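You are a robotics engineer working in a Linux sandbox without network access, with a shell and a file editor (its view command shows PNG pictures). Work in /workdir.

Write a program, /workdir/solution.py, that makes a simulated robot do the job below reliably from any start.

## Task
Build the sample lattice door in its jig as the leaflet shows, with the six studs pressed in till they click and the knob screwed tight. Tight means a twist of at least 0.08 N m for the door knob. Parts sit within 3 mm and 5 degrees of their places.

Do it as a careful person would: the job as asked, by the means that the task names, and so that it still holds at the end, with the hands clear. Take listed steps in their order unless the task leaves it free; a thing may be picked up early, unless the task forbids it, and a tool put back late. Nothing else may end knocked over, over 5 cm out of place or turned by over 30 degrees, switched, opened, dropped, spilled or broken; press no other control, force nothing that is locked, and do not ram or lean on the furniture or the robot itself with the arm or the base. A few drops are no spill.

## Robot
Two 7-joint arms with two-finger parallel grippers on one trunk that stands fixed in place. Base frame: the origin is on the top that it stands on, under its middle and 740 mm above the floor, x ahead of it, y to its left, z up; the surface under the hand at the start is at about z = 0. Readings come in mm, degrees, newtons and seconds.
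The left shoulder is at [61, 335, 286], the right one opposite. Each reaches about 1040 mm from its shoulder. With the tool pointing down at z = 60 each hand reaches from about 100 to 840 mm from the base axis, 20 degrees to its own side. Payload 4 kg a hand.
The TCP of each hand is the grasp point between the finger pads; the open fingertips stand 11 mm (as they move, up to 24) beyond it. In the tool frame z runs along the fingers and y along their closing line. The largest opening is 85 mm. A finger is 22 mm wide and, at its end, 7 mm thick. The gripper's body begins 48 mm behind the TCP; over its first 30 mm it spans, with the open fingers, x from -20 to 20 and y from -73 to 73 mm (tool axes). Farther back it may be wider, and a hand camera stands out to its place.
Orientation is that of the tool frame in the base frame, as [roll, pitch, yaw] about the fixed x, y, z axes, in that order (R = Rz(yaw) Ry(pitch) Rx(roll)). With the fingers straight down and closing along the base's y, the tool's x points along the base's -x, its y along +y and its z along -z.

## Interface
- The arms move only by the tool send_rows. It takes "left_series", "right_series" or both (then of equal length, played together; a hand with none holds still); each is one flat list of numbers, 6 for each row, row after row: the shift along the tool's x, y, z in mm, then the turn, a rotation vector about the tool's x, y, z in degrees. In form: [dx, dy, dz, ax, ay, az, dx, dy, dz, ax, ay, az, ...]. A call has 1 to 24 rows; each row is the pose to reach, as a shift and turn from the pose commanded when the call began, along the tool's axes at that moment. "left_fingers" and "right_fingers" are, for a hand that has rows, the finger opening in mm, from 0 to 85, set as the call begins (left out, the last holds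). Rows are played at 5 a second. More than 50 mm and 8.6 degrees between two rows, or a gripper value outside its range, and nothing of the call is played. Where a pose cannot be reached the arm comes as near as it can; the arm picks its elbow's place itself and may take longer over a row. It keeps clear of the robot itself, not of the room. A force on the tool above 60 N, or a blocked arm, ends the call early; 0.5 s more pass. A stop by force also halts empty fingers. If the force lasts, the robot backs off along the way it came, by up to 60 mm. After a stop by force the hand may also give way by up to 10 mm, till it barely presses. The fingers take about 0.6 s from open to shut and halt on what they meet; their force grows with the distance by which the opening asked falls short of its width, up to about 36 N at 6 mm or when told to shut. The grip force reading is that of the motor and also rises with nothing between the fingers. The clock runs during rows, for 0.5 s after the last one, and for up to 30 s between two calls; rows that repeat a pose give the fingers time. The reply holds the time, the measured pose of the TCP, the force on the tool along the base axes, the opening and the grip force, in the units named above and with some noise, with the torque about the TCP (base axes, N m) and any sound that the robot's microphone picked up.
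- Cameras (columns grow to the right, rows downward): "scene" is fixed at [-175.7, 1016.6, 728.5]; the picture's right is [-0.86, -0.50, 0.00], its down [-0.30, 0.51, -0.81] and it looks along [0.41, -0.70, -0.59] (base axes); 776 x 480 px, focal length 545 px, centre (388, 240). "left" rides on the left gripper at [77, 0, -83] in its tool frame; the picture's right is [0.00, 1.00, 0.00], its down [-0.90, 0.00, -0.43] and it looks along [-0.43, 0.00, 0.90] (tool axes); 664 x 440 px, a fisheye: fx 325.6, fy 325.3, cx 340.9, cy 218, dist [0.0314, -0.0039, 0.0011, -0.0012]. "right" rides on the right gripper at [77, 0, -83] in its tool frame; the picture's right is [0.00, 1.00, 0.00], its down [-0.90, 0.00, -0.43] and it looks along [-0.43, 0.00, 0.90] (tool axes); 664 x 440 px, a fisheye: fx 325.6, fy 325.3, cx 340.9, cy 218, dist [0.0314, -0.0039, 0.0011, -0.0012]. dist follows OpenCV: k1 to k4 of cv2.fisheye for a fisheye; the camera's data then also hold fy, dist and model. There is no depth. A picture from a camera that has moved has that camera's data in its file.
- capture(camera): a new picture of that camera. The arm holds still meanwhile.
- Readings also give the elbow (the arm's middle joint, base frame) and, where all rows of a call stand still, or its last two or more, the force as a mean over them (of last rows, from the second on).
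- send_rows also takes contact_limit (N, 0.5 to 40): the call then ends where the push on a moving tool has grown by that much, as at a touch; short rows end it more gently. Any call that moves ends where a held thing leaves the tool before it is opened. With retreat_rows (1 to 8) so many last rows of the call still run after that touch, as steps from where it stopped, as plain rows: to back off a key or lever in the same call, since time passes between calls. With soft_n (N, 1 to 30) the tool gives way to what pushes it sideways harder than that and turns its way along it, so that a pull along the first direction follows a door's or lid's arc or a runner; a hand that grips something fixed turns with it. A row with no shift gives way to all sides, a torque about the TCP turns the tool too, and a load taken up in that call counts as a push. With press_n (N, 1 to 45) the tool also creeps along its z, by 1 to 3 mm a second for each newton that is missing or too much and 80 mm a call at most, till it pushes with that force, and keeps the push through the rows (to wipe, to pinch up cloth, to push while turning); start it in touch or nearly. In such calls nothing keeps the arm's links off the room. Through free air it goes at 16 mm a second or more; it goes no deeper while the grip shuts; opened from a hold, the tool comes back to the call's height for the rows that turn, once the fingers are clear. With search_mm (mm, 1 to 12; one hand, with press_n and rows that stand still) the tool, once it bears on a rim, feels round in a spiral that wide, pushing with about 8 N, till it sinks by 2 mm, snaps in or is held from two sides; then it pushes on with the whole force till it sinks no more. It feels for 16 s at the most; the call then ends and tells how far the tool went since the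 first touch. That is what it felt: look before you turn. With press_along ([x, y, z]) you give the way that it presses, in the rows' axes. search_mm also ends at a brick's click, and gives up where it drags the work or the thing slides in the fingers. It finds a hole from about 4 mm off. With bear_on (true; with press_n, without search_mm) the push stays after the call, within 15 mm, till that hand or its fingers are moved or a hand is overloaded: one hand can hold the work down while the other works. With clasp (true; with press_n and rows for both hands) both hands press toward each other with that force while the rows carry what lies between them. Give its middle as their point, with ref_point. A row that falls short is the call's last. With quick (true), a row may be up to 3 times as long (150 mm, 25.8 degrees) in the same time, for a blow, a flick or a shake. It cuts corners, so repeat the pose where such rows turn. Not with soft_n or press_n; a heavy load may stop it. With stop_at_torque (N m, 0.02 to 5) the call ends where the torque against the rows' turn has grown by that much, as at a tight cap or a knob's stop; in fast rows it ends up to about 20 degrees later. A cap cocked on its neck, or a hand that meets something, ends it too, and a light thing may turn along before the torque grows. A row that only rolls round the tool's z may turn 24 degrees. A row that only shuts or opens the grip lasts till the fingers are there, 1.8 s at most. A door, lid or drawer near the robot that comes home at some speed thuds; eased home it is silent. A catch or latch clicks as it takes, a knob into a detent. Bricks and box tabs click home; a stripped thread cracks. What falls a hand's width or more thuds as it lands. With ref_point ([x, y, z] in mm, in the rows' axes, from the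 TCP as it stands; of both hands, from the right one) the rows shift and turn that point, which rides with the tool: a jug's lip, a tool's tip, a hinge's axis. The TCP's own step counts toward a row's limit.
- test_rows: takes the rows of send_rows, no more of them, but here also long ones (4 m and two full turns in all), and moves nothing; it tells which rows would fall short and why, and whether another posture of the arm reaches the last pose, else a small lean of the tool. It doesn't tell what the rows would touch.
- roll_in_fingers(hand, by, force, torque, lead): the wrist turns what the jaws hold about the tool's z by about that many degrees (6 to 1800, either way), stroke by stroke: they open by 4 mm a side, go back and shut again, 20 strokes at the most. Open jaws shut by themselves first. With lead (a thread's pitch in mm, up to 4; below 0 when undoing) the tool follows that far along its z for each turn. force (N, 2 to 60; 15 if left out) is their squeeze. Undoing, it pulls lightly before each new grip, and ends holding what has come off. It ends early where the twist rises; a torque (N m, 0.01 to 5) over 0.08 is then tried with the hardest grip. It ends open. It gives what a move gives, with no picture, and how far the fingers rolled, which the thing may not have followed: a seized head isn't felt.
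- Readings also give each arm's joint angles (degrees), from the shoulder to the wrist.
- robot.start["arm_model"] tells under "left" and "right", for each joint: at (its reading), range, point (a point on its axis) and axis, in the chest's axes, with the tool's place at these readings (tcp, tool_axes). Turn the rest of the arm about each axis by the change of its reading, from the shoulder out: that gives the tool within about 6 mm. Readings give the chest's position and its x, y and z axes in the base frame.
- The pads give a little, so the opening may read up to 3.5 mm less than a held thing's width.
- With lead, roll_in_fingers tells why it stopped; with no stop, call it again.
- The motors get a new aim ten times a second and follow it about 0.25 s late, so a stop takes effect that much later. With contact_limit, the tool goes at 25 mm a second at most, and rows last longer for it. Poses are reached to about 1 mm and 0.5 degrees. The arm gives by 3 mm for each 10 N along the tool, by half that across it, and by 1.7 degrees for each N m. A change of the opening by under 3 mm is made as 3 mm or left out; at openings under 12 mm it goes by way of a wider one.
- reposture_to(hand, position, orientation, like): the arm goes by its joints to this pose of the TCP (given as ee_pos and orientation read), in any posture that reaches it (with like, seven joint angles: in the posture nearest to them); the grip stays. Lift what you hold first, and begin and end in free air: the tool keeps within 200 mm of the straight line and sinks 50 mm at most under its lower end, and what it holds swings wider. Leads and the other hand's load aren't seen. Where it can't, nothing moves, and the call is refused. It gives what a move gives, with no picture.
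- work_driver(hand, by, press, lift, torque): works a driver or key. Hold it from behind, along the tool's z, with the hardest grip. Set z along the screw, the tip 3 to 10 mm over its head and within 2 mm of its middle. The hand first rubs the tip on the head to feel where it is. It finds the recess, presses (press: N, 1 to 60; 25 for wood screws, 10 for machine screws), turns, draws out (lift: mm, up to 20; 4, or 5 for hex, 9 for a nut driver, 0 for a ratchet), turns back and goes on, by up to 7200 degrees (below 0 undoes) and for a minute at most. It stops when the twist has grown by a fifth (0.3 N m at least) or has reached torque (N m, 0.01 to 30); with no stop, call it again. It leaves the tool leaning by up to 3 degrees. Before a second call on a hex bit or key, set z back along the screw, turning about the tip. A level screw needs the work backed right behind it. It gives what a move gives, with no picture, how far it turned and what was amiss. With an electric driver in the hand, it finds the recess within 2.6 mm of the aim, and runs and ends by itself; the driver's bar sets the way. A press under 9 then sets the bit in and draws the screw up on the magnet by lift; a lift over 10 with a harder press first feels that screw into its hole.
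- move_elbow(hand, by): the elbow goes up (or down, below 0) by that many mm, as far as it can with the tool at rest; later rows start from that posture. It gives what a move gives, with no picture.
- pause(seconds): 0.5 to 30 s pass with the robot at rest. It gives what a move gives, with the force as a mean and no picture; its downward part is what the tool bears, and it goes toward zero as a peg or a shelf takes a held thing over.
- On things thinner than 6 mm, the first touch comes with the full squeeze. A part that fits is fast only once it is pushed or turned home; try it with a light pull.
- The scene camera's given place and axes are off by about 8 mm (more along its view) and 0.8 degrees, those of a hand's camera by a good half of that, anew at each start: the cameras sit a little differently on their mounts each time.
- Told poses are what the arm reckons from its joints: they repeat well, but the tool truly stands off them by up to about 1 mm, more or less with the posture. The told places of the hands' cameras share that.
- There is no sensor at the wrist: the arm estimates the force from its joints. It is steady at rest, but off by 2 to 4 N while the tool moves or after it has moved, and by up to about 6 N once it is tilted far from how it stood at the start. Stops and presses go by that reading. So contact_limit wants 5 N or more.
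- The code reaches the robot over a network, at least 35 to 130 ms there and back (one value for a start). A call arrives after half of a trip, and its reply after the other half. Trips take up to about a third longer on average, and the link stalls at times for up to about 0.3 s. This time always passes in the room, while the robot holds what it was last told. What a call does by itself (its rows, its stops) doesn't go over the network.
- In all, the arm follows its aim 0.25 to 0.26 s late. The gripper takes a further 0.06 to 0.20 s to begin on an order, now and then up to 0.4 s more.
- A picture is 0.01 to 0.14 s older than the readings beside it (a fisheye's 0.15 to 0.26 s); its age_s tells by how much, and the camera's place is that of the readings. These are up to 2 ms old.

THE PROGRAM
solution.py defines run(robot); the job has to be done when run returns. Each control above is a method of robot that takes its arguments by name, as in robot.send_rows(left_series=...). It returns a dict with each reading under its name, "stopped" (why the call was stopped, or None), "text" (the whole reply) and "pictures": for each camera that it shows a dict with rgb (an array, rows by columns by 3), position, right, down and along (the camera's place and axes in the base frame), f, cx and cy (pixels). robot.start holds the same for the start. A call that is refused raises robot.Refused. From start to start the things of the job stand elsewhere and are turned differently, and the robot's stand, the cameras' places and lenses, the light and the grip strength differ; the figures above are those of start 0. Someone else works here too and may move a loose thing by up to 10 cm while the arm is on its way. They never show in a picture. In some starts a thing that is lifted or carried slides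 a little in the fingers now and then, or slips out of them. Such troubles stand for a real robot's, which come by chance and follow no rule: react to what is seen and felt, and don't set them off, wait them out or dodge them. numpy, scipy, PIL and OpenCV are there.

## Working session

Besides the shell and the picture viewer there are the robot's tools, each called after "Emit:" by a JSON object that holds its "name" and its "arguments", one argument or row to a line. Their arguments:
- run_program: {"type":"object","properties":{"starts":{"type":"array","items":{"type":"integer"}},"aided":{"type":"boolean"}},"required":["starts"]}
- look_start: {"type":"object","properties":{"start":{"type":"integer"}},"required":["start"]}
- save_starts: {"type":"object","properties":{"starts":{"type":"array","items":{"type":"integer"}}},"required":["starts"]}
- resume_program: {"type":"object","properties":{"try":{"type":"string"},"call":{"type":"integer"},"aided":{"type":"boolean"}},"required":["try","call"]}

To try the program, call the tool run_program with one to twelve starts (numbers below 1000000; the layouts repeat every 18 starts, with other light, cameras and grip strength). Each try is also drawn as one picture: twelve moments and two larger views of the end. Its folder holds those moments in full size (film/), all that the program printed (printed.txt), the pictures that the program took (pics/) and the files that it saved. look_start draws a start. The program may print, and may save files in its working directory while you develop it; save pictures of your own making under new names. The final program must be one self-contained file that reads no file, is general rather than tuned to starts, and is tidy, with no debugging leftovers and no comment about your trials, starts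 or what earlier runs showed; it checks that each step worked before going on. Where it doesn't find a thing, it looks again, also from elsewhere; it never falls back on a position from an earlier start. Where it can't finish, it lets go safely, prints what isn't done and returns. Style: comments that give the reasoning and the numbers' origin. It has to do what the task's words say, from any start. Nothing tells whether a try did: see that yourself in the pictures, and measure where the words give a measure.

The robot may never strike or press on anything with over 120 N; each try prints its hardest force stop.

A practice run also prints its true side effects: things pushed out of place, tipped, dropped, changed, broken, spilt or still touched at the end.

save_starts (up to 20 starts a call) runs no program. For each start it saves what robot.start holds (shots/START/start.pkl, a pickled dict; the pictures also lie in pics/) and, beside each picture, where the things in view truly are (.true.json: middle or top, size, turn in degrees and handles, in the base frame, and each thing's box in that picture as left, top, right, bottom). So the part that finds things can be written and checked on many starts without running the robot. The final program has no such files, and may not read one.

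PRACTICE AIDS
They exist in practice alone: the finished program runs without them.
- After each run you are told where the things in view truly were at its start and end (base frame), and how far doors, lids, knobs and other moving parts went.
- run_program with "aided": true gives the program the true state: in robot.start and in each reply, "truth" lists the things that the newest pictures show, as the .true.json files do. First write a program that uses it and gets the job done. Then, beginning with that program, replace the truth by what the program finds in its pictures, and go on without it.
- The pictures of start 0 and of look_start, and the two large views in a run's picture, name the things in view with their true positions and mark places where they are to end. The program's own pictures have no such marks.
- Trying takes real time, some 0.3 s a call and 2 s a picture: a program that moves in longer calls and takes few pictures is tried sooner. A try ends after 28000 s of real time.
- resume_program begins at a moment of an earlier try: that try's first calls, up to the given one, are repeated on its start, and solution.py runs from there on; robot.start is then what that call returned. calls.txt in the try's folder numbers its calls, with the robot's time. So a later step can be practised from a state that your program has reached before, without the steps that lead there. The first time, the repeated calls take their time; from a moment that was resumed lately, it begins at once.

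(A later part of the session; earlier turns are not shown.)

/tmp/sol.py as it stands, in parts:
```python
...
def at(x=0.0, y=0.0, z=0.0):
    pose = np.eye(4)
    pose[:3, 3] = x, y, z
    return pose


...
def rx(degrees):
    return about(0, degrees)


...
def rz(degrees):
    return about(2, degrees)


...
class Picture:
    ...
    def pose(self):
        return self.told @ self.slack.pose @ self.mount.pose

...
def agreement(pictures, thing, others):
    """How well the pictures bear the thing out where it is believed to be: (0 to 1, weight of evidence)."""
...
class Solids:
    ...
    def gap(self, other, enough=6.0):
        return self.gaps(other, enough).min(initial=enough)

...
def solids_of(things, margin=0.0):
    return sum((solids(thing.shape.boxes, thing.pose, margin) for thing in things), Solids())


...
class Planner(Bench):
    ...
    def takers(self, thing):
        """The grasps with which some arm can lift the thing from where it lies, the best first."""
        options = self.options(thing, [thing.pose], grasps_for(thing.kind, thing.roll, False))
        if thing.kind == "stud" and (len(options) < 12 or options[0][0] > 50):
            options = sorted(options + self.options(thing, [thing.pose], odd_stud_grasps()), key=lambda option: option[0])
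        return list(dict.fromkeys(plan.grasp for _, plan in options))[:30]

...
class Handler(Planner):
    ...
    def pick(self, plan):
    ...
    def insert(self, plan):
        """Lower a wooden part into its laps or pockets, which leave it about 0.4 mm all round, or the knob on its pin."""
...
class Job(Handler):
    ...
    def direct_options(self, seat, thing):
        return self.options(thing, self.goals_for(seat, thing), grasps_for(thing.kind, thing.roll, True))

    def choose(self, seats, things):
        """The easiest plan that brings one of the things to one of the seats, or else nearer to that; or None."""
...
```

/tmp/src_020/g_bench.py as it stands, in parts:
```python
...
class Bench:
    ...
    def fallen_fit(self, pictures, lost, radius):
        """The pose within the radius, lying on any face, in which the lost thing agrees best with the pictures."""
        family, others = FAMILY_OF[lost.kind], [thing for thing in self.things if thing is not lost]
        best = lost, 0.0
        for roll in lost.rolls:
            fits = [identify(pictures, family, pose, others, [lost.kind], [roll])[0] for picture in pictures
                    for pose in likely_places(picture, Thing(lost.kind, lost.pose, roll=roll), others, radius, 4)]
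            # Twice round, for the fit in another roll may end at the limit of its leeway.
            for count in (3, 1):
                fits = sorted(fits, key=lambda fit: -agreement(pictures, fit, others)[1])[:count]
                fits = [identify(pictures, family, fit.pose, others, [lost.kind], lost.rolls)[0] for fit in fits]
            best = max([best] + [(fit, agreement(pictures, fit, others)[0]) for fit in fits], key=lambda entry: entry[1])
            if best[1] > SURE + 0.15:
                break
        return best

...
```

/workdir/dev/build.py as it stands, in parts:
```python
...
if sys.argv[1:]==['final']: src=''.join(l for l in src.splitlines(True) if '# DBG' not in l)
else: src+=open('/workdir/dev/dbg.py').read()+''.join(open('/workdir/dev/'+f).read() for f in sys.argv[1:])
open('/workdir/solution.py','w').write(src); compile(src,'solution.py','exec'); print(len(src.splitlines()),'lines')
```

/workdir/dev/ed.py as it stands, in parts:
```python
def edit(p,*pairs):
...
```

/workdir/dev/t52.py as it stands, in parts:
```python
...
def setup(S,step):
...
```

```bash
cd /workdir; cat src/i_job.py
```

```text
# ---------------------------------------------------------------------------
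# Handling the parts
# ---------------------------------------------------------------------------

class Seat:
    """A part's place in the door's frame.  depth: how far it sinks between other things on its way there."""

    def __init__(self, kind, pose, depth, turns=(0,)):
        self.kind, self.pose, self.depth, self.turns = kind, pose, depth, turns
        self.thing, self.fast, self.failures = None, kind not in ("stud", "knob"), 0


def leaflet_steps():
    """The seats, step by step as the leaflet numbers them (its step 1 is the jig itself)."""
    either, any_way = (0, 180), range(0, 360, 15)
    return [
        [Seat("hinge stile", at(y=STILE_Y), 4), Seat("lock stile", at(y=-STILE_Y), 4)],
        [Seat(kind, flat(x, 0, 90), 10) for kind, x in zip(("kick rail", "lock rail", "head rail"), RAIL_X)],
        [Seat("stud", at(x, y, FRAME_TOP), STUD_SHANK, any_way) for y in (STILE_Y, -STILE_Y) for x in RAIL_X],
        [Seat("muntin", at(PANEL_X, 0, LAP_FLOOR), 10, either)],
        [Seat("panel", at(PANEL_X, y, LAP_FLOOR), 12, either) for y in (32.5, -32.5)],
        [Seat("long bar", at(LATTICE_X, y, LAP_FLOOR), 10, either) for y in BAR_Y],
        [Seat("short bar", flat(x, 0, 90, LAP_FLOOR), 12, either) for x in BAR_X],
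        [Seat("knob", at(PIN_X, PIN_Y - STILE_Y, FRAME_TOP), PIN_TOP - FRAME_TOP, range(0, 360, 30))],
    ]


STUD_HANGS = 9.5  # a stud is let go that far over its seat, with the pads' lowest corner 2 mm over the rail
THREAD = 5.5  # the knob's thread meets the pin's that far over the stile; its pitch is 1 mm
STROKE = 120  # degrees that the wrist turns the knob in one go
TWIST = 0.2  # N m: the task asks for 0.08, and the arm reads a twist only to about 0.1


class Handler(Planner):
    # --- Looking closely

    def inspect(self, thing, picture, kinds):
        """Measure a loose thing and its neighbours anew, for someone may have moved them.  False if it is gone."""
        self.take_stock([picture])
        if thing not in self.loose:
            return False
        for other in self.loose:
            if other is not thing and solids_of([other]).gap(solids_of([thing]), 40) < 40:
                seen, quality, _ = self.refit(other, [picture], [other.kind], [other.roll])
                if quality > SURE and seen.pose[:3, 0] @ other.pose[:3, 0] > 0:
                    other.expect(seen.pose, seen.spread)
        # Rails and stiles differ by a few pockets, each worth about 4 in evidence.  In doubt, look from more sides.
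        pictures = [picture]
        for twists in ((45, 90, 0), (-90, -135, 180), (135, -45), None):
            seen, quality, lead = self.refit(thing, pictures, [thing.kind] if thing.handled else kinds, thing.rolls)
            trace("inspected", seen.kind, seen.roll, step_between(thing.pose, seen.pose), quality, lead)  # DBG
            if not twists or (quality > SURE and (lead > 6 or len(FAMILY_OF[thing.kind].kinds) * len(thing.rolls) == 1)):
                break
            pictures += filter(None, [self.look(thing.place, 190, twists=twists)])
        if quality <= SURE:
            self.loose.remove(thing)
            self.lost = thing
            self.find_lost()
            return False
        thing.kind, thing.roll = seen.kind, seen.roll
        thing.expect(seen.pose, seen.spread)
        return True

    def refit(self, thing, pictures, kinds, rolls):
        rest = [other for other in self.things if other is not thing]
        return identify(pictures, FAMILY_OF[thing.kind], thing.pose, rest, kinds, rolls)

    def measure_held(self, plan):
        """The held thing's pose against the door, from one picture that shows them both."""
        arm, thing = plan.arm, plan.thing
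        picture = arm.picture()
        thing.pose = arm.pose @ plan.in_hand
        self.align(picture, thing)
        tool = picture.told @ picture.slack.pose @ inverse(arm.camera)

        def fit(pose, leeway, spread, afresh=True):
            seen = Thing(thing.kind, pose, spread, thing.roll)
            search([picture], seen, self.fitted, leeway)
            if afresh:
                seen.expect(seen.pose, spread)
            refine([picture], [seen], [seen], self.fitted, (3, 2, 2))
            return seen.pose, *agreement([picture], seen, self.fitted)

        # The pads fix the thing across them; along them it may have slid and tipped.  One picture tells little of a
        # shift along the line of sight, so the thing is taken to sit as before unless it clearly doesn't.
        picked = tool @ plan.as_picked
        if isinstance(thing.shape, Turned):
            across = np.abs(plan.as_picked[1, :3]) > 0.9
            spread = np.r_[np.where(np.abs(plan.goal[2, :3]) > 0.9, 1.2, 0.5), np.where(across, 1, 0.5)]
            pivot = at(*apply(plan.grasp.pose, (0, 0, fingertip(plan.grasp.width) - 6)))
            tips = [pivot @ stepped(at(), np.r_[0, 0, 0, angle * across]) @ inverse(pivot) for angle in (45, 65, 85, -70, -90)]
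            steady, *others = [fit(picked, np.r_[leeway * ~across, 0, 0, 0], spread, False) for leeway in (3, 7)]
            others += [fit(picked @ tip, np.r_[7 * ~across, 9 * across], spread) for tip in tips]
            margin = 5
        else:
            steady = max((fit(pose, (1, 0.7, 0, 0, 0, 0.5), (1, 0.5, 0.7, 0.5, 0.7, 0.5)) for pose in (tool @ plan.in_hand, picked)),
                         key=lambda entry: entry[2])
            leeways = [(7, 0, 7, 0, 6, 0)] + [(20, 0, 20, 0, 17, 0)] * int(steady[1] < SURE + 0.1)
            others, margin = [fit(steady[0], leeway, (3, 0.5, 3, 0.5, 3, 0.5)) for leeway in leeways], 3.5
        best = max(others, key=lambda entry: entry[2])
        pose, quality, _ = best if best[2] > steady[2] + margin else steady
        thing.pose = pose if quality > 0.3 else picked
        plan.in_hand = inverse(tool) @ thing.pose
        trace("in hand", step_between(plan.as_picked, plan.in_hand).round(2).tolist(), quality, best[2] - steady[2])  # DBG
        return thing.pose

    def misfit(self, thing, pictures):
        """How far the worst corner of a thing lies from where it belongs; infinite if it isn't seen near there."""
        others = [other for other in self.things if other is not thing]
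        seen = Thing(thing.kind, thing.pose, (1.5, 1.5, 3, 1, 2, 1) if isinstance(thing.shape, Blocks) else (2,) * 6)
        search(pictures, seen, others, (2, 2, 4, 0, 3, 0))
        refine(pictures, [seen], [seen], others, (3, 2, 2))
        quality, error = agreement(pictures, seen, others)[0], length(seen.corners - thing.corners).max()
        trace("misfit", thing.kind, step_between(thing.pose, seen.pose).round(2).tolist(), error, quality)  # DBG
        return error if quality > SURE else math.inf

    # --- Taking and carrying

    def pick(self, plan):
        arm, thing = plan.arm, plan.thing
        arm.arrive(plan.near_pick, 20, opening=plan.opening)
        arm.move(plan.pick, 5, contact_limit=7)
        if arm.pose[2, 3] > plan.pick[2, 3] + 2:
            raise Mishap(f"the fingers met something on their way down to the {thing.kind}")
        arm.set_fingers(0)
        gripped = abs(arm.width - plan.grasp.width) < 3.5
        # A long part that someone has pushed along its length feels the same, so it takes a look to tell.
        if gripped and isinstance(thing.shape, Blocks):
            picture = arm.picture()
            seen = Thing(thing.kind, arm.pose @ plan.in_hand, (3, 1.5, 0.7, 0.7, 0.5, 1), thing.roll)
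            search([picture], seen, (), (6, 1.5, 0, 0, 0, 1))
            refine([picture], [seen], [seen], (), (3, 2, 2))
            if agreement([picture], seen, ())[0] > 0.36:
                plan.as_picked = plan.in_hand = inverse(arm.pose) @ seen.pose
            else:
                gripped = self.setbacks[arm, plan.grasp] > 1
            trace("gripped", agreement([picture], seen, ())[0], step_between(inverse(plan.grasp.pose), plan.in_hand))  # DBG
        if not gripped:
            arm.set_fingers(max(plan.opening, arm.width + 4))
            raise Mishap(f"the fingers did not close on the {thing.kind} as they should")
        self.loose.remove(thing)
        self.held, thing.handled = plan, True
        self.carry(rows_between(arm.aim, plan.over_pick, 15))

    def holding(self):
        arm = self.held.arm
        return abs(arm.width - self.held.grasp.width) < 4.5 and "left the tool" not in arm.text

    def carry(self, rows):
        self.held.arm.glide(rows)
        self.check_hold()

    def check_hold(self):
        if not self.holding():
            raise Mishap(f"the {self.held.thing.kind} is no longer held")

    def carry_over(self, plan):
        arm = plan.arm
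        # Gently, so that a part that slips out of the fingers does not tumble far.
        route = arm.way_to(plan.over_place, plan.carried, self.obstacles(arm), 28)
        if not route:
            raise Mishap(f"there is no way for the {plan.thing.kind}")
        maybe_drop(self, plan, route[0])  # DBG
        self.carry(route[0])

    def let_go(self, plan, spare):
        """Open by no more than the neighbours allow, and back away upward."""
        arm = plan.arm
        plan.thing.pose = arm.pose @ plan.in_hand
        arm.set_fingers(plan.grasp.width + spare)
        self.held, self.lost = None, plan.thing
        arm.lift(16, 6)
        arm.lift(max(5, plan.over_place[2, 3] - arm.aim[2, 3]), 25, opening=plan.wide)

    def lay_down(self, plan):
        arm = plan.arm
        self.carry_over(plan)
        arm.move(raised(plan.place, 16), 20)
        self.check_hold()
        arm.move(raised(plan.place, -2), 3, contact_limit=5)
        self.check_hold()
        self.let_go(plan, 8)
        plan.thing.expect(plan.goal, ON_BENCH)
        self.loose.append(plan.thing)
        self.lost = None

    def put_aside(self, plan):
        aside = self.plan_to_lay_down(plan)
        if aside:
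            return self.lay_down(aside)
        # With no way to a free spot, it is set down on whatever is below.
        plan.arm.move(raised(plan.arm.aim, -200), 4, contact_limit=5)
        self.let_go(plan, 8)
        self.find_lost()

    def hand_over(self, holding, taking):
        giver, taker, thing = holding.arm, taking.arm, taking.thing
        self.carry_over(holding)
        thing.pose, thing.handled = giver.pose @ self.held.in_hand @ holding.thing.shape.axis, True
        grip = thing.pose @ taking.grasp.pose
        if not self.travel(taker, grip @ at(z=-STAND_OFF), taking.opening):
            raise Mishap(f"the other hand finds no way to the {thing.kind}")
        try:
            self.carry([giver.aim])
            taker.arrive(grip @ at(z=-25), 15, 1.2)
            taker.move(grip, 5, contact_limit=8)
            if length((taker.pose - grip)[:3, 3]) < 4:
                taker.set_fingers(0)
            if abs(taker.width - taking.grasp.width) > 3.5:
                raise Mishap(f"the other hand does not get hold of the {thing.kind}")
            self.held = taking
        finally:
            free = holding if self.held is taking else taking
            free.arm.set_fingers(free.grasp.width + SPARE)
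            free.arm.move(free.arm.aim @ at(z=-STAND_OFF), 10)
            self.park(free.arm)
        self.carry([taker.aim])

    def set_upright(self, goals):
        """One hand can't turn a part about its length on the bench, so the other one takes it from it and lays it down.

        If that hand reaches no spot from which the part can go on, it gives it back.
        """
        for _ in range(2):
            plans = self.plan_to_hand_over(self.held)
            if not plans:
                break
            trace("HAND-OVER", plans[1].pick[:3, 3], plans[1].grasp.pose[:3, 3])  # DBG
            self.hand_over(*plans)
            aside = self.plan_to_lay_down(self.held, goals)
            if aside:
                return self.lay_down(aside)
        raise Mishap(f"there is no way to lay the {self.held.thing.kind} down upright")

    # --- Fitting

    def line_up(self, plan, clear):
        """Bring the held thing that far over its goal, by sight.  Gives the tool's pose with the thing at its goal."""
        arm = plan.arm
        for _ in range(3):
            seen = self.measure_held(plan)
            if length(step_between(plan.as_picked, plan.in_hand)[3:]) > 20:
                raise Mishap(f"the {plan.thing.kind} has tipped in the fingers")
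            change, there = step_between(seen, raised(plan.goal, clear)), plan.goal @ inverse(seen) @ arm.pose
            # What the arm is off its aim partly stays with it and partly changes with each move.
            aim = there @ stepped(at(), step_between(arm.pose, arm.aim) / 2)
            self.carry(rows_between(arm.aim, raised(aim, clear), 12))
            if length(change[:3]) < 1.5 and length(change[3:]) < 1:
                break
        return aim, there[2, 3]

    def lower(self, plan, aim, level):
        """Go down till something is felt.  Gives the height that is left."""
        plan.arm.move(aim, 2.5, contact_limit=6)
        self.check_hold()
        trace("lowered", plan.arm.pose[2, 3] - level)  # DBG
        return plan.arm.pose[2, 3] - level

    def insert(self, plan):
        """Lower a wooden part into its laps or pockets, which leave it about 0.4 mm all round, or the knob on its pin."""
        arm, seat = plan.arm, plan.seat
        rests = THREAD + 1 if seat.kind == "knob" else 0
        for attempt in range(4):
            aim, level = self.line_up(plan, seat.depth + 5)
            if self.lower(plan, raised(aim, -2), level) > rests + 1:
                arm.rub(6, plan.goal[:3, 3], 1.5 + attempt / 2)
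                self.check_hold()
                trace("rubbed", arm.pose[2, 3] - level)  # DBG
            if arm.pose[2, 3] < level + rests + 1.5:
                return self.let_go(plan, 10 if rests else 4.5)
            self.carry(rows_between(arm.aim, raised(arm.aim, seat.depth + 6), 6))
        raise Mishap(f"the {seat.kind} does not go into its place")

    def insert_stud(self, plan):
        """The stud's point leads it in from 1 mm off; failing that, try round about."""
        arm = plan.arm
        # Toward and away from the camera first, for that way its place is least sure.
        for shift in ((0, 0), (0, -1), (0, 1), (1, 0), (-1, 0), (0, -2.2), (0, 2.2), (0, 0)):
            aim, level = self.line_up(plan, 12)
            # However the stud sits between them, the fingers go down to the same height.
            slid = step_between(plan.as_picked, plan.in_hand)[0]
            aim = raised(at(*plan.goal[:3, 1:3] @ shift) @ aim, slid)
            if self.lower(plan, aim, level + slid) < 2:
                # A stud that has missed may also tip over in the fingers without being felt.
                point = apply(inverse(plan.goal) @ self.measure_held(plan), (-STUD_SHANK, 0, 7))
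                if math.hypot(point[1], point[2] - 7) < 5:
                    return self.let_go(plan, 10)
            self.carry(rows_between(arm.aim, raised(aim, 12), 5))
        raise Mishap("the stud does not find its hole")

    # --- Work with the shut fingertips

    def touch(self, point, over=14):
        """Bring the shut fingertips of some hand down on this point.  Gives the arm, and its pose if they were on it."""
        options, things = [], solids_of(self.things)
        for arm, tilt, turn in itertools.product(self.arms, (0, 6, -6, 12, -12, 20, -20), range(0, 360, 30)):
            pose = at(*point) @ Grasp(0, 0, turn=turn, pitch=tilt).pose
            strain = self.strain(arm, raised(pose, 4), 0, arm.fixtures + arm.column + things, 1)
            if strain is not None:
                way = step_between(arm.pose, pose)
                options.append((strain + 1.5 * abs(tilt) + length(way[3:]) / 20 + 12 * (not self.other(arm).parked), arm, pose))
        for _, arm, pose in sorted(options, key=lambda option: option[0])[:20]:
            if self.travel(arm, raised(pose, over + 16), 0):
                arm.arrive(raised(pose, over), 20, 1.2)
                arm.move(raised(pose, -7), 3, contact_limit=5)
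                trace("touched", arm.pose[2, 3] - pose[2, 3], round(math.degrees(math.acos(min(1, -pose[2, 2])))))  # DBG
                return arm, pose
        raise Mishap("no arm gets over the spot")

    def top_of(self, thing, x):
        point = apply(thing.pose, (x, 0, 0))
        return np.r_[point[:2], solids_of([thing]).tops(point[None])]

    def press_home(self, thing):
        """Feel toward both ends whether a wooden part lies as low as it should, and rub it in where it doesn't."""
        reach, sound = 0.55 * bounds(thing.shape)[1][0], 0
        for x in (reach, -reach) * 2:
            arm, pose = self.touch(self.top_of(thing, x), 28)
            # A touch reads about 1 mm low, give or take 1.5; the shallowest seats, the stiles', are 3 mm deep.
            height = arm.pose[2, 3] - pose[2, 3]
            if 1.2 < height < 11:
                arm.rub(8, thing.place, 2)
                sound, height = 0, arm.pose[2, 3] - pose[2, 3]
                trace("rubbed", height)  # DBG
            arm.lift(30)
            sound = sound + 1 if -3.5 < height < 1.5 else 0
            if sound == 2 or not -5 < height < 11:
                break
        return sound == 2

    def drag(self, thing, shift):
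        """The fingertips grip wood better than the bench does."""
        arm, _ = self.touch(self.top_of(thing, 25 * ("stile" in thing.kind)))
        arm.press(7, [arm.aim] * 3)
        arm.press(7, rows_between(arm.aim, shift @ arm.aim, 4))
        arm.lift(40, 8)
        thing.expect(shift @ thing.pose, ON_BENCH)

    def press_stud(self, seat):
        """Push the head down till it clicks; push fits take 5 to 45 N."""
        clicks = sum(arm.clicks for arm in self.arms)
        arm, _ = self.touch(apply(self.door @ seat.pose, (0, 0, STUD_HEAD)))
        for force in (20, 32, 45, 45):
            arm.press(force, [arm.aim] * 7)
            seat.fast = sum(arm.clicks for arm in self.arms) > clicks
            if seat.fast:
                break
        trace("stud pressed", force, seat.fast, arm.pose[2, 3])  # DBG
        arm.lift(35)
        if not seat.fast:
            raise Mishap("a stud does not click")

    # --- The knob

    def reach_round(self, head):
        """Bring an open hand down round the knob's head, as nearly along the pin as an arm can be there.

        Gives the arm, its pose, and whether the hand stands upright with room to turn all the way round.
        """
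        options = []
        for arm, lean, side in itertools.product(self.arms, range(8), range(0, 360, 30)):
            # The pads bear on the head 4.5 mm from their tips.
            poses = [at(*head) @ rz(side) @ ry(lean) @ rz(-turn) @ DOWN @ at(z=4.5 - fingertip(24)) for turn in range(0, 360, 15)]
            ease = min(arm.ease(poses[0]), arm.ease(raised(poses[0], -THREAD)), arm.ease(raised(poses[0], 35)))
            if ease > 1.8 and (lean or not side):
                clear = np.array([hand_solids(38).along(pose).gap(arm.fixtures + arm.column) > 0 for pose in poses])
                free = clear.all() and not lean
                for i, pose in enumerate(poses):
                    # A stroke goes on from the pose in which the hand stands.
                    if np.roll(clear, 2 - i)[:STROKE // 15 + 5].all():
                        cost = 10 * lean + 15 * (not free) + max(0, 20 - ease) + length(step_between(arm.pose, pose)[3:]) / 60
                        options.append((cost, arm, pose, free))
        for _, arm, pose, free in sorted(options, key=lambda option: option[0])[:60]:
            for approach in self.approaches(arm, raised(pose, 35), 36):
                if -130 < approach[2][6] < (120 if free else 140 - STROKE):
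                    self.go(arm, approach, 36)
                    arm.arrive(raised(pose, 20), 20)
                    arm.move(pose, 5, contact_limit=7)
                    if arm.pose[2, 3] > pose[2, 3] + 2:
                        raise Mishap("the fingers met something on their way down to the knob")
                    return arm, pose, free
        raise Mishap("no arm gets round the knob")

    def tighten(self, seat):
        """Roll the knob in the fingers till the twist rises, then feel that it has come down on the stile."""
        arm, pose, free = self.reach_round(apply(self.door @ seat.pose, (0, 0, 19.5 + 4)))
        # A cramped or leaning hand makes single strokes, and is set back on the knob after each.
        angle = 720 if free else STROKE
        for turned in range(angle, 10 * 360, angle):
            arm.read(self.robot.roll_in_fingers(hand=arm.name, by=float(angle), force=15.0, torque=TWIST, lead=1.0))
            arm.aim, arm.opening, reason = arm.pose, arm.width, arm.text.partition("stopped:")[2]
            trace_move(arm, pose, {})  # DBG
            if reason:
                break
            if not free:
                arm.move(raised(pose, -min(4, turned / 360)))
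        arm.set_fingers(36)
        arm.lift(35, 8)
        if "rose to the torque" not in reason:
            raise Mishap("the knob does not get tight")
        seat.thing.pose = self.door @ seat.pose
        arm, pose = self.touch(apply(self.door @ seat.pose, (0, 0, bounds(SHAPES["knob"])[1][2])))
        # The flat of leaning fingertips meets the dome after their corner has passed it.
        seat.fast = arm.pose[2, 3] < pose[2, 3] + 1.5 - 9 * length(pose[:2, 2])
        arm.lift(30)
        if not seat.fast:
            raise Mishap("the knob is not yet down on the stile")
```

```bash
cd /workdir; cat src/j_job.py; cat src/e_solids.py
```

```text
# ---------------------------------------------------------------------------
# The job
# ---------------------------------------------------------------------------

class Job(Handler):
    def __init__(self, robot):
        super().__init__(robot)
        self.steps = leaflet_steps()
        self.due = []  # the seats of the step under way
        self.plan = None  # the plan under way
        self.mishap = None  # what went wrong last, till the hands have recovered from it
        self.doubt = False  # whether a mishap may have put a fitted part out of its seat
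        self.built = False

    def goals_for(self, seat, thing):
        """The poses in which the fingers may let go of the thing."""
        hanging = at(z=STUD_HANGS * (seat.kind == "stud")) @ inverse(thing.shape.axis) if isinstance(thing.shape, Turned) else at()
        return [self.door @ seat.pose @ rz(turn) @ hanging for turn in seat.turns]

    def direct_options(self, seat, thing):
        return self.options(thing, self.goals_for(seat, thing), grasps_for(thing.kind, thing.roll, True))

    def choose(self, seats, things):
        """The easiest plan that brings one of the things to one of the seats, or else nearer to that; or None."""
        self.ways, choices = {}, []
        for thing in things:
            # The seat of its own kind, or else of a kind that it may turn out to be on a closer look.
            seat = min(seats, key=lambda seat: seat.kind != thing.kind)
            thing.kind = seat.kind
            if thing.overturned:
                plan = self.first_passable(self.options(thing, [thing.pose], grasps_for(thing.kind, thing.roll, False)))
                if plan:
                    return plan
            else:
                choices.append((self.direct_options(seat, thing) if seat in self.due else [], thing, seat))
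        # A thing that lies on top of others goes first, for it may be in the way.
        for group in ([choice for choice in choices if (choice[1].place[2] < 3) == low] for low in (False, True)):
            for options, _, seat in sorted(group, key=lambda choice: choice[0][0][0] if choice[0] else math.inf):
                plan = self.first_passable(options)
                if plan:
                    plan.seat = seat
                    return plan
            for _, thing, seat in group:
                plan = self.plan_by_way_of_bench(thing, self.goals_for(seat, thing))
                if plan:
                    return plan
        return None

    def make_room(self, things):
        """No arm can take any of these: make sure that this is so by a fresh look, and drag one out."""
        thing = things[0]
        self.loose.remove(thing)
        self.loose.append(thing)
        picture = self.look(thing.place, 190)
        if picture and not self.inspect(thing, picture, [thing.kind]):
            return
        takers = self.takers(thing)
        shift = self.way_out(thing) if isinstance(thing.shape, Blocks) and not takers else None
        if shift is None:
            # The next try is to weigh other grasps.
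            self.setbacks.update(itertools.product(self.arms, takers))
            raise Mishap(f"no arm can take a {thing.kind} to its place")
        self.drag(thing, shift)

    def parts_for(self, seats):
        family = FAMILY_OF[seats[0].kind]
        if not any(thing.kind in family.kinds for thing in self.loose):
            self.find_lost() if self.lost else self.seek([family], self.plan.pick[:3, 3] if self.plan else self.jig.place)
        things = [thing for thing in self.loose if thing.kind in family.kinds]
        if not things:
            raise Mishap(f"no {seats[0].kind} is to be seen")
        return things

    def fit_next(self, seats, things):
        """Take one of the things to one of the seats, or to a spot on the bench from which that can be done."""
        plan = self.choose(seats, things)
        if plan:
            self.plan, things = plan, [plan.thing]
            trace("PLAN", plan.thing.kind, plan.arm.name, "seat" if plan.seat else "ROLLED" if plan.thing.overturned else "detour", plan.thing.place, plan.grasp.pose[:3, 3], plan.grasp.cost)  # DBG
            self.go(plan.arm, plan.approach, plan.wide)
            if not self.inspect(plan.thing, plan.arm.picture(), sorted({seat.kind for seat in seats})):
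                return
            plan = self.choose(seats, things)
        if not plan:
            return self.make_room(things)
        self.plan = plan
        self.go(plan.arm, plan.approach, plan.wide)
        self.pick(plan)
        if plan.thing.overturned:
            seat = next(seat for seat in seats if seat.kind == plan.thing.kind)
            return self.set_upright(self.goals_for(seat, Thing(seat.kind, plan.thing.pose)))
        if not plan.seat:
            return self.lay_down(plan)
        self.carry_over(plan)
        self.insert_stud(plan) if plan.seat.kind == "stud" else self.insert(plan)
        if not self.confirm(plan):
            self.find_lost()
            raise Mishap(f"the {plan.seat.kind} does not sit in its place")

    def confirm(self, plan):
        """Enter the plan's thing as fitted if it is felt or seen in its seat."""
        seat = plan.seat
        pose = {"stud": raised(plan.goal, -STUD_HANGS), "knob": raised(self.door @ seat.pose, THREAD)}.get(seat.kind, plan.goal)
        thing = Thing(seat.kind, pose)
        thing.handled = True
        if isinstance(thing.shape, Blocks):
            sits = self.press_home(thing)
        else:
            # A stud or knob that stands there at all is in its hole or on its pin.
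            picture = plan.arm.picture()
            self.align(picture, thing)
            sits = self.misfit(thing, [picture]) < 6
        if sits:
            seat.thing, self.lost = thing, None
            self.fitted.append(thing)
        return sits

    def unseat(self, seat):
        self.fitted.remove(seat.thing)
        self.lost, seat.thing = seat.thing, None

    def recover(self):
        """After a mishap: raise the hands clear, find what has fallen, and lay down what is still held."""
        plan, fallen = self.held, self.held and not self.holding()
        if fallen:
            plan.thing.pose = plan.arm.lately @ plan.in_hand
            self.held, self.lost = None, plan.thing
            trace("DROPPED", plan.thing.kind, plan.thing.place)  # DBG
            plan.arm.set_fingers(plan.opening)
        self.doubt |= bool(plan) and solids_of([plan.thing.moved(plan.arm.pose @ plan.in_hand)]).gap(solids_of(self.fitted), 60) < 60
        for arm in self.arms:
            lowest = hand_solids(arm.opening).along(arm.pose)
            lowest = (lowest.poses[:, 2, 3] - lowest.extents[:, 2]).min()
            if lowest < CARRY + 20:
                arm.move(raised(arm.aim, CARRY + 22 - lowest), 10)
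        if fallen:
            over_seat = plan.seat and length(plan.thing.place[:2] - plan.goal[:2, 3]) < 8
            if over_seat:
                plan.arm.set_fingers(plan.wide)
            if not (over_seat and self.confirm(plan)):
                self.find_lost()
        elif plan:
            self.put_aside(plan)

    def persist(self, done, action, tries):
        """Go on with the action till the step is done, and recover from whatever goes wrong on the way."""
        for _ in range(tries):
            try:
                if self.mishap:
                    self.recover()
                self.mishap = None
                if not done():
                    action()
                if done():
                    return
            except Exception as error:  # a refused call or a failed fit is no more a reason to give up than a slip
                print("Trying again:", error)
                trace("MISHAP", error if isinstance(error, Mishap) else traceback.format_exc())  # DBG
                self.mishap = error
                if self.plan and "left the tool" not in str(error):
                    self.setbacks[self.plan.arm, self.plan.grasp] += 1
        raise Mishap(self.mishap or "no headway is made")

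    def fasten(self, seat):
        """Press a stud in or screw the knob on.  If that fails, see whether it is still there."""
        try:
            self.press_stud(seat) if seat.kind == "stud" else self.tighten(seat)
        except Mishap:
            self.recover()
            thing, seat.failures = seat.thing, seat.failures + 1
            pictures = self.two_looks(thing.place, 190)
            # The head of a toppled stud may lie just where it should stand, so the two have to be weighed.
            fallen, quality = self.fallen_fit(pictures, thing, 25)
            standing = self.misfit(thing, pictures) < 9
            evidence = [agreement(pictures, pose, self.things[:1])[1] for pose in (thing, fallen)]
            trace("standing", standing, evidence, quality, fallen.place)  # DBG
            if pictures and (not standing or seat.kind == "stud" and evidence[1] > evidence[0] + 10):
                self.unseat(seat)
            elif seat.failures == 3:
                print(f"In doubt: a {seat.kind} stands in its place, but gave no sign of being fast")
                seat.fast = True
            raise

    def headway(self):
        return self.built + sum(1 + seat.fast for seat in itertools.chain(*self.steps) if seat.thing)

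    def advance(self):
        """Go on with the leaflet's first step that is not complete."""
        self.due = next((seats for seats in self.steps if not all(seat.thing and seat.fast for seat in seats)), [])
        empty = [seat for seat in self.due if not seat.thing]
        if (self.doubt and not self.lost) or not self.due:
            self.doubt = False
            self.built = self.check_door() and not self.due
        elif empty:
            self.fit_next(empty, self.parts_for(empty))
        else:
            self.fasten(next(seat for seat in self.due if not seat.fast))

    def clear_jig(self):
        """Studs that lie awkwardly beside the jig are moved first, while the frame is not yet in the hand's way."""
        seats = [seat for seat in itertools.chain(*self.steps) if seat.kind == "stud"]

        def awkward():
            return [thing for thing in self.loose if thing.kind == "stud"
                    and solids_of([thing]).gap(solids_of([self.jig]), 20) < 20 and not self.direct_options(seats[0], thing)]

        with contextlib.suppress(Mishap):
            self.persist(lambda: not awkward(), lambda: self.fit_next(seats, awkward()), len(awkward()) + 2)

    def check_door(self):
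        """Look at the wooden parts from two sides, feel each that leaves a doubt, and give up one that is out of its seat."""
        pictures = self.two_looks(self.door[:3, 3], 260)
        for picture in pictures:
            self.align(picture)
        # A stile under a rail, or a rail with a stud through it, can't have moved.
        held_down = sum(any(seat.thing for seat in seats) for seats in self.steps[1:3])
        for seat in reversed(list(itertools.chain(*self.steps[held_down:]))):
            thing = seat.thing
            if thing and isinstance(thing.shape, Blocks) and self.misfit(thing, pictures) > 3.5 and not self.press_home(thing):
                self.unseat(seat)
                self.find_lost()
                return False
        return True

    def build(self):
        self.persist(lambda: self.surveyed, self.first_survey, 3)
        dump(self)  # DBG
        self.clear_jig()
        while not self.built:
            # A part that falls and rolls over takes five tries to get in, and that may happen twice.
            so_far = self.headway()
            self.persist(lambda: self.headway() > so_far, self.advance, 15)

    def stand_down(self):
        """Leave nothing in the fingers, and the hands clear of the bench."""
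        def park():
            for arm in self.arms * bool(self.jig):
                self.park(arm)

        self.recover()
        self.persist(lambda: not self.jig or all(arm.parked for arm in self.arms), park, 3)


def run(robot):
    job = Job(robot)
    for part in (job.build, job.stand_down):
        try:
            part()
        except (Mishap, robot.Refused) as mishap:
            print("Stopped:", mishap)
    undone = [seat.kind + (" (not fast)" if seat.thing else "")
              for seat in itertools.chain(*job.steps) if not (seat.thing and seat.fast)]
    print("Not done: " + ", ".join(undone) if undone else "The door is built.")


# ---------------------------------------------------------------------------
# Keeping clear of things
# ---------------------------------------------------------------------------

class Solids:
    """Oriented boxes: their middles' poses and their half sizes."""

    def __init__(self, poses=(), halves=()):
        self.poses, self.halves = np.reshape(poses, (-1, 4, 4)), np.reshape(halves, (-1, 3))

    def __add__(self, other):
        return Solids(np.concatenate([self.poses, other.poses]), np.concatenate([self.halves, other.halves]))

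    def along(self, poses):
        """A copy at each of the poses."""
        poses = np.reshape(poses, (-1, 1, 4, 4))
        return Solids(poses @ self.poses, np.tile(self.halves, (len(poses), 1)))

    def extents(self):
        return (np.abs(self.poses[:, :3, :3]) @ self.halves[..., None])[..., 0]

    def gaps(self, other, enough=6.0):
        """For each of the other's boxes its distance by separating axes; below 0 where they overlap."""
        middles, theirs = self.poses[:, :3, 3], other.poses[:, :3, 3]
        low, high = (middles - self.extents).min(0, initial=np.inf), (middles + self.extents).max(0, initial=-np.inf)
        near = np.flatnonzero(((theirs + other.extents + enough > low) & (theirs - other.extents - enough < high)).all(1))
        i, j = np.nonzero((np.abs(middles[:, None] - theirs[near])
                           < self.extents[:, None] + other.extents[near] + enough).all(2))
        j = near[j]
        a, b = self.poses[i, :3, :3], other.poses[j, :3, :3]
        rows_a, rows_b = a.transpose(0, 2, 1), b.transpose(0, 2, 1)
        crossed = np.cross(rows_a[:, :, None], rows_b[:, None]).reshape(-1, 9, 3)
        axes = unit(np.concatenate([rows_a, rows_b, crossed], 1))
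        along = (np.abs(axes @ (middles[i] - theirs[j])[..., None]) - np.abs(axes @ a) @ self.halves[i, :, None]
                 - np.abs(axes @ b) @ other.halves[j, :, None])[..., 0]
        gaps = np.full(len(theirs), float(enough))
        np.minimum.at(gaps, j, np.where(length(axes) > 0.5, along, -np.inf).max(1, initial=-np.inf))
        return gaps

    def gap(self, other, enough=6.0):
        return self.gaps(other, enough).min(initial=enough)

    def tops(self, points):
        """The height of the highest box over each of the points; 0 where there is only the bench."""
        tops = np.zeros(points.shape[:-1])
        for pose, half, extent in zip(self.poses, self.halves, self.extents):
            within = (np.abs((points[..., :2] - pose[:2, 3]) @ pose[:2, :3]) < half).all(-1)
            tops[within] = np.maximum(tops[within], pose[2, 3] + extent[2])
        return tops


def solids(boxes, pose=at(), margin=0.0):
    boxes = as_boxes(boxes)
    return Solids([pose @ at(*middle) for middle in boxes.mean(2)], np.diff(boxes)[..., 0] / 2 + margin)


def solids_of(things, margin=0.0):
    return sum((solids(thing.shape.boxes, thing.pose, margin) for thing in things), Solids())


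def rod(start, end, radius):
    """An eight-sided prism round a cylinder, made of four boxes."""
    axis = unit(end - start)
    pose = at(*(start + end) / 2)
    pose[:3, 2], pose[:3, 0] = axis, unit(np.cross(axis, (0.6, 0.8, 0.01)))
    pose[:3, 1] = np.cross(axis, pose[:3, 0])
    return Solids([pose @ rz(45 * k) for k in range(4)], [(radius, 0.42 * radius, length(end - start) / 2)] * 4)


@functools.lru_cache(None)
def hand_solids(opening):
    """The hand in the tool frame: fingers, a block on its back, the camera, the camera's module, the wrist."""
    fingers = finger_boxes(opening)
    return (solids(fingers[[0, 1, 6, 7]]) + solids(fingers[[2, 3, 4, 8, 9, 10]], margin=2)
            + solids([(-56, 100, -18, 18, -120, -78), (0, 82, -46, 46, -160, -136)], margin=4)
            + rod(np.array([0, 0, -70]), np.array([0, 0, -170]), 42)
            + rod(np.array([0, 0, -170]), np.array([0, 0, -350]), 52))


def fixtures(jig, leaflet):
    """What stands round the jig, as measured from it with the cameras, with some room to spare."""
    sheet = (0, 60, -8, 297)
    walls = [(-2000, 2000, 415, 900, 0, 2000), (1220, 1700, -2000, 2000, 0, 2000)]
    neighbours = [(556, 680, 60, 180, 0, 15), (608, 665, -28, 28, 0, 45), (582, 740, -100, -68, 0, 25),
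                  (690, 1100, -170, 200, 0, 100), (-1100, -580, -100, 200, 0, 35), (-1100, -680, -100, 200, 0, 100)]
    their_leaflets = [(605, 1200, *sheet), (-1200, -595, *sheet)]
    return (solids([(-210, 210, *sheet)], leaflet, 6) + solids(walls, jig, 12) + solids(neighbours, jig, 6)
            + solids(their_leaflets, jig @ at(y=205) @ LEAFLET_ON_STAND, 10))


BENCH = solids([(-2000, 2000, -2000, 2000, -100, 0)])
# The camera mast between the arms: its foot with a bracket, and the pole that leans back from it.
MAST = solids([(-130, 46, -46, 46, 0, 70), (-130, 70, -30, 30, 70, 140), (-300, 25, -25, 25, 140, 1200)], margin=12)
```

```bash
cd /workdir; python3 - <<'E'
import sys; sys.path.insert(0,'/workdir/dev'); from ed import edit
edit('src/g_bench.py',
('''            for count in (3, 1):
                fits = sorted(fits, key=lambda fit: -agreement(pictures, fit, others)[1])[:count]
''','''            for count in (3, 1):
                # The leaflet's foot has the edges of a long part, but nothing can lie within it.
                fits = [fit for fit in fits if solids_of([fit]).gap(self.room) > -12]
                fits = sorted(fits, key=lambda fit: -agreement(pictures, fit, others)[1])[:count]
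'''))
E
python3 dev/build.py; cat dev/t54.py; cat dev/t45.py; cat dev/t52.py; cat dev/t53.py
```

```text
2522 lines
from lib import *
from fake import Fake
sol.trace=lambda *a:None
def test(run,ns,kind,place,radius,fit=()):
    P=run_pictures(run); st=pickle.load(open(f'../runs/{run}/state.pk','rb')); j=Job(Fake(0)); j.jig=Thing('jig',st['jig']); j.furnish(st['leaflet'])
    j.loose=[Thing(k,T) for k,T in st['loose'] if k!=kind and k not in fit] if 'stile' in kind else []
    j.fitted=[Thing(s.kind,j.door@s.pose) for s in itertools.chain(*j.steps) if s.kind in fit]
    pics=[P[n-1]() for n in ns]; lost=Thing(kind,at(*place)); lost.handled=True; t=time.time()
    d=lambda th:'%4d %s %s'%(th.roll,th.place.round(1),Rotation.from_matrix(th.pose[:3,:3]).as_euler('xyz',degrees=True).round(1))
    th,q=j.fallen_fit(pics,lost,radius); print(run,ns,d(th),round(q,2),round(agreement(pics,th,j.things)[1]),'cpu',round(time.time()-t))
    for ps in [pics]+[[p] for p in pics]:
        r=identify(ps,FAMILY_OF[kind],th.pose,j.things,[kind],lost.rolls); print('     again',d(r[0]),np.round(r[1:],2),flush=True)
    return [draw(p,[th],1,j.things) for p in pics]
if __name__=='__main__':
    H=('020_start30','hinge stile',(410,237,55),80)
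    ims=test(H[0],(19,20),*H[1:])+test(H[0],(41,42),*H[1:],['lock stile'])+test(H[0],(63,64),*H[1:],['lock stile'])
    save('p.png',tile(ims,2))
from lib import *
from fake import Fake
sol.trace=lambda *a:None
print({k:rolls_of(k) for k in STOCK})
def test(run,ns,kind,place,radius):
    P=run_pictures(run); st=pickle.load(open(f'../runs/{run}/state.pk','rb')); j=Job(Fake(0)); j.jig=Thing('jig',st['jig'])
    j.loose=[Thing(k,T) for k,T in st['loose'] if k!=kind] if 'stile' in kind else []
    pics=[P[n-1]() for n in ns]; lost=Thing(kind,at(*place)); lost.handled=True; t=time.time()
    th,q=j.fallen_fit(pics,lost,radius); print(run,th.roll,th.place,yaw_of(th.pose),round(q,2),round(time.time()-t))
    r=identify(pics,FAMILY_OF[kind],th.pose,j.things,[kind],lost.rolls); print('  again',r[0].roll,r[0].place,r[1:])
    return [draw(p,[th],1,j.things) for p in pics]
ims=test('018_start13',(30,31),'lock stile',(373,156,55),80)+test('018_start5',(144,145),'short bar',(81,595,55),80)+test('018_start9',(241,242),'short bar',(434,168,55),80)
save('p.png',tile(ims,2))
# Monte Carlo: can a thing at a random free place be taken?
from fake import *
sol.trace=sol.trace_move=sol.dump=lambda *a:None
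def setup(S,step):
    st=pickle.load(open(f'../states/{S}.pk','rb')); r=Fake(S); j=Job(r)
    j.jig=Thing('jig',st['jig']); j.furnish(st['leaflet']); j.loose=[Thing(k,T,ON_BENCH) for k,T in st['loose']]
    for a in j.arms: r.reposture_to(a.name,0,0,a.rest); a.read(r.now); a.aim=a.pose; a.parked=True
    for seats in j.steps[:step]:
        for s in seats:
            j.loose.remove(next(t for t in j.loose if t.kind in FAMILY_OF[s.kind].kinds))
            s.thing=Thing(s.kind,j.door@s.pose@(inverse(STUD_AXIS) if s.kind=='stud' else at())); j.fitted.append(s.thing)
    j.due=j.steps[step]; return j,st
def near(j,t,st):
    fix=MAST+j.arms[0].column+j.arms[1].column; b=solids_of([t]); L=Thing('leaflet',st['leaflet'])
    return dict(r=min(length(t.place[:2]-a.shoulder[:2]) for a in j.arms),col=b.gap(fix,300),room=b.gap(j.room,300),jig=b.gap(solids_of([j.jig]),300),things=b.gap(solids_of(o for o in j.loose if o is not t),300))
if __name__=='__main__':
  if sys.argv[1]=='stat':
    R={}
    for S in range(18):
        j,st=setup(S,0)
        for t in j.loose:
            if t.kind!='rack': R.setdefault(t.kind.split()[-1],[]).append(list(near(j,t,st).values()))
    for k,v in R.items(): v=np.sort(np.array(v),0); print(k,'r',v[[0,1,-2,-1],0].round(),'col/room/jig/things',v[:3,1:].T.round().tolist())
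  else:
    rng=np.random.default_rng(int(sys.argv[1])); steps=[int(x) for x in sys.argv[3].split(',')]
    for n in range(int(sys.argv[2])):
        S,step=int(rng.integers(18)),int(rng.choice(steps)); j,st=setup(S,step); seat=j.due[rng.integers(len(j.due))]
        t=next(t for t in j.loose if t.kind in FAMILY_OF[seat.kind].kinds); t.kind=seat.kind
        while True:
            x=rng.uniform(-510,100) if step<4 else rng.uniform(-50,550); t.pose=j.jig.pose@flat(x,rng.uniform(-290,335),rng.uniform(0,360)); d=near(j,t,st)
            a,b,_=apply(inverse(st['leaflet']),t.place); hard=min(d['col'],d['room'],d['jig'],d['things']*2,d['r']-200,690-d['r'])
            if not(abs(a)<225 and b>0) and d['col']>(25 if step==2 else 5) and d['room']>12 and d['jig']>0 and d['things']>8 and 100<d['r']<(815 if step in(2,3) else 680) and (hard<20 or rng.random()<.05): break
        t0=time.time(); p=j.choose([seat],[t]); res='seat' if p and p.seat else 'detour' if p else 'DRAG' if step not in(2,7) and not j.takers(t) and j.way_out(t) is not None else 'FAIL %d'%len(j.takers(t))
        print(res,S,step,j.due.index(seat),t.kind,'(%.1f,%.1f,%.1f)'%(*t.place[:2],yaw_of(t.pose)),{k:round(v) for k,v in d.items()},'cpu',round(time.time()-t0),flush=True)
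from t46 import *
for S in map(int,sys.argv[1:]):
    st=pickle.load(open(f'../states/{S}.pk','rb')); i=[k for k,T in st['loose']].index('knob')
    print(go(S,i,180),flush=True)
```

```bash
cd /workdir/dev; cat > t55.py <<'E'
from t52 import *
j,st=setup(12,0)
t=next(t for t in j.loose if t.kind=='hinge stile')
t.pose=at(436,241.5,5.6)@rz(-90)@rx(-25); t.handled=True
print(j.jig.place, t.overturned, t.rolls)
seat=j.due[0]
t0=time.time()
o=j.direct_options(seat,t); print(len(o))
p=j.choose([seat],[t]); print(p and (p.seat, p.arm.name, p.grasp.pose[:3,3], p.pick[:3,3], p.opening), time.time()-t0)
print(len(j.takers(t)))
E
python3 t55.py; python3 t54.py 2>&1 | tail -20
```

```text
[324.7 219.8  -0.2] False (0, 90, -90, -180)
114
(<sol.Seat object at 0x7f6e536b5d30>, 'left', array([-0. , -0. , 32.4]), array([449.7, 241.5,  35. ]), 40) 0.7191686630249023
30
020_start30 (19, 20)    0 [436.5 241.5   6.5] [-27.3  -0.2 -90. ] 0.68 116 cpu 67
     again    0 [436.5 241.5   6.5] [-27.3  -0.2 -90. ] [ 0.7 75.5]
     again    0 [437.  241.6   5.8] [-24.4  -0.4 -90. ] [ 0.6 45. ]
     again    0 [437.  241.2   7.7] [-26.9   0.4 -90.2] [ 0.7 28.9]
020_start30 (41, 42)    0 [436.1 241.8   5.1] [-24.2   0.4 -90.1] 0.64 73 cpu 182
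     again    0 [436.1 241.8   5.1] [-24.2   0.4 -90.1] [ 0.6 65.9]
     again    0 [436.1 241.8   5.7] [-23.9   0.2 -90. ] [ 0.6 32.8]
     again    0 [436.2 241.9   4.9] [-24.5   0.4 -90.1] [ 0.6 36.4]
020_start30 (63, 64)    0 [435.7 241.3   5.6] [-25.4  -0.4 -90. ] 0.65 77 cpu 125
     again    0 [435.7 241.3   5.8] [-25.5  -0.3 -90.1] [ 0.7 56.1]
     again    0 [435.8 241.3   6.2] [-25.8  -0.2 -90. ] [ 0.7 31.1]
     again    0 [435.8 241.3   5.5] [-25.   -0.5 -90.1] [ 0.7 27. ]
```

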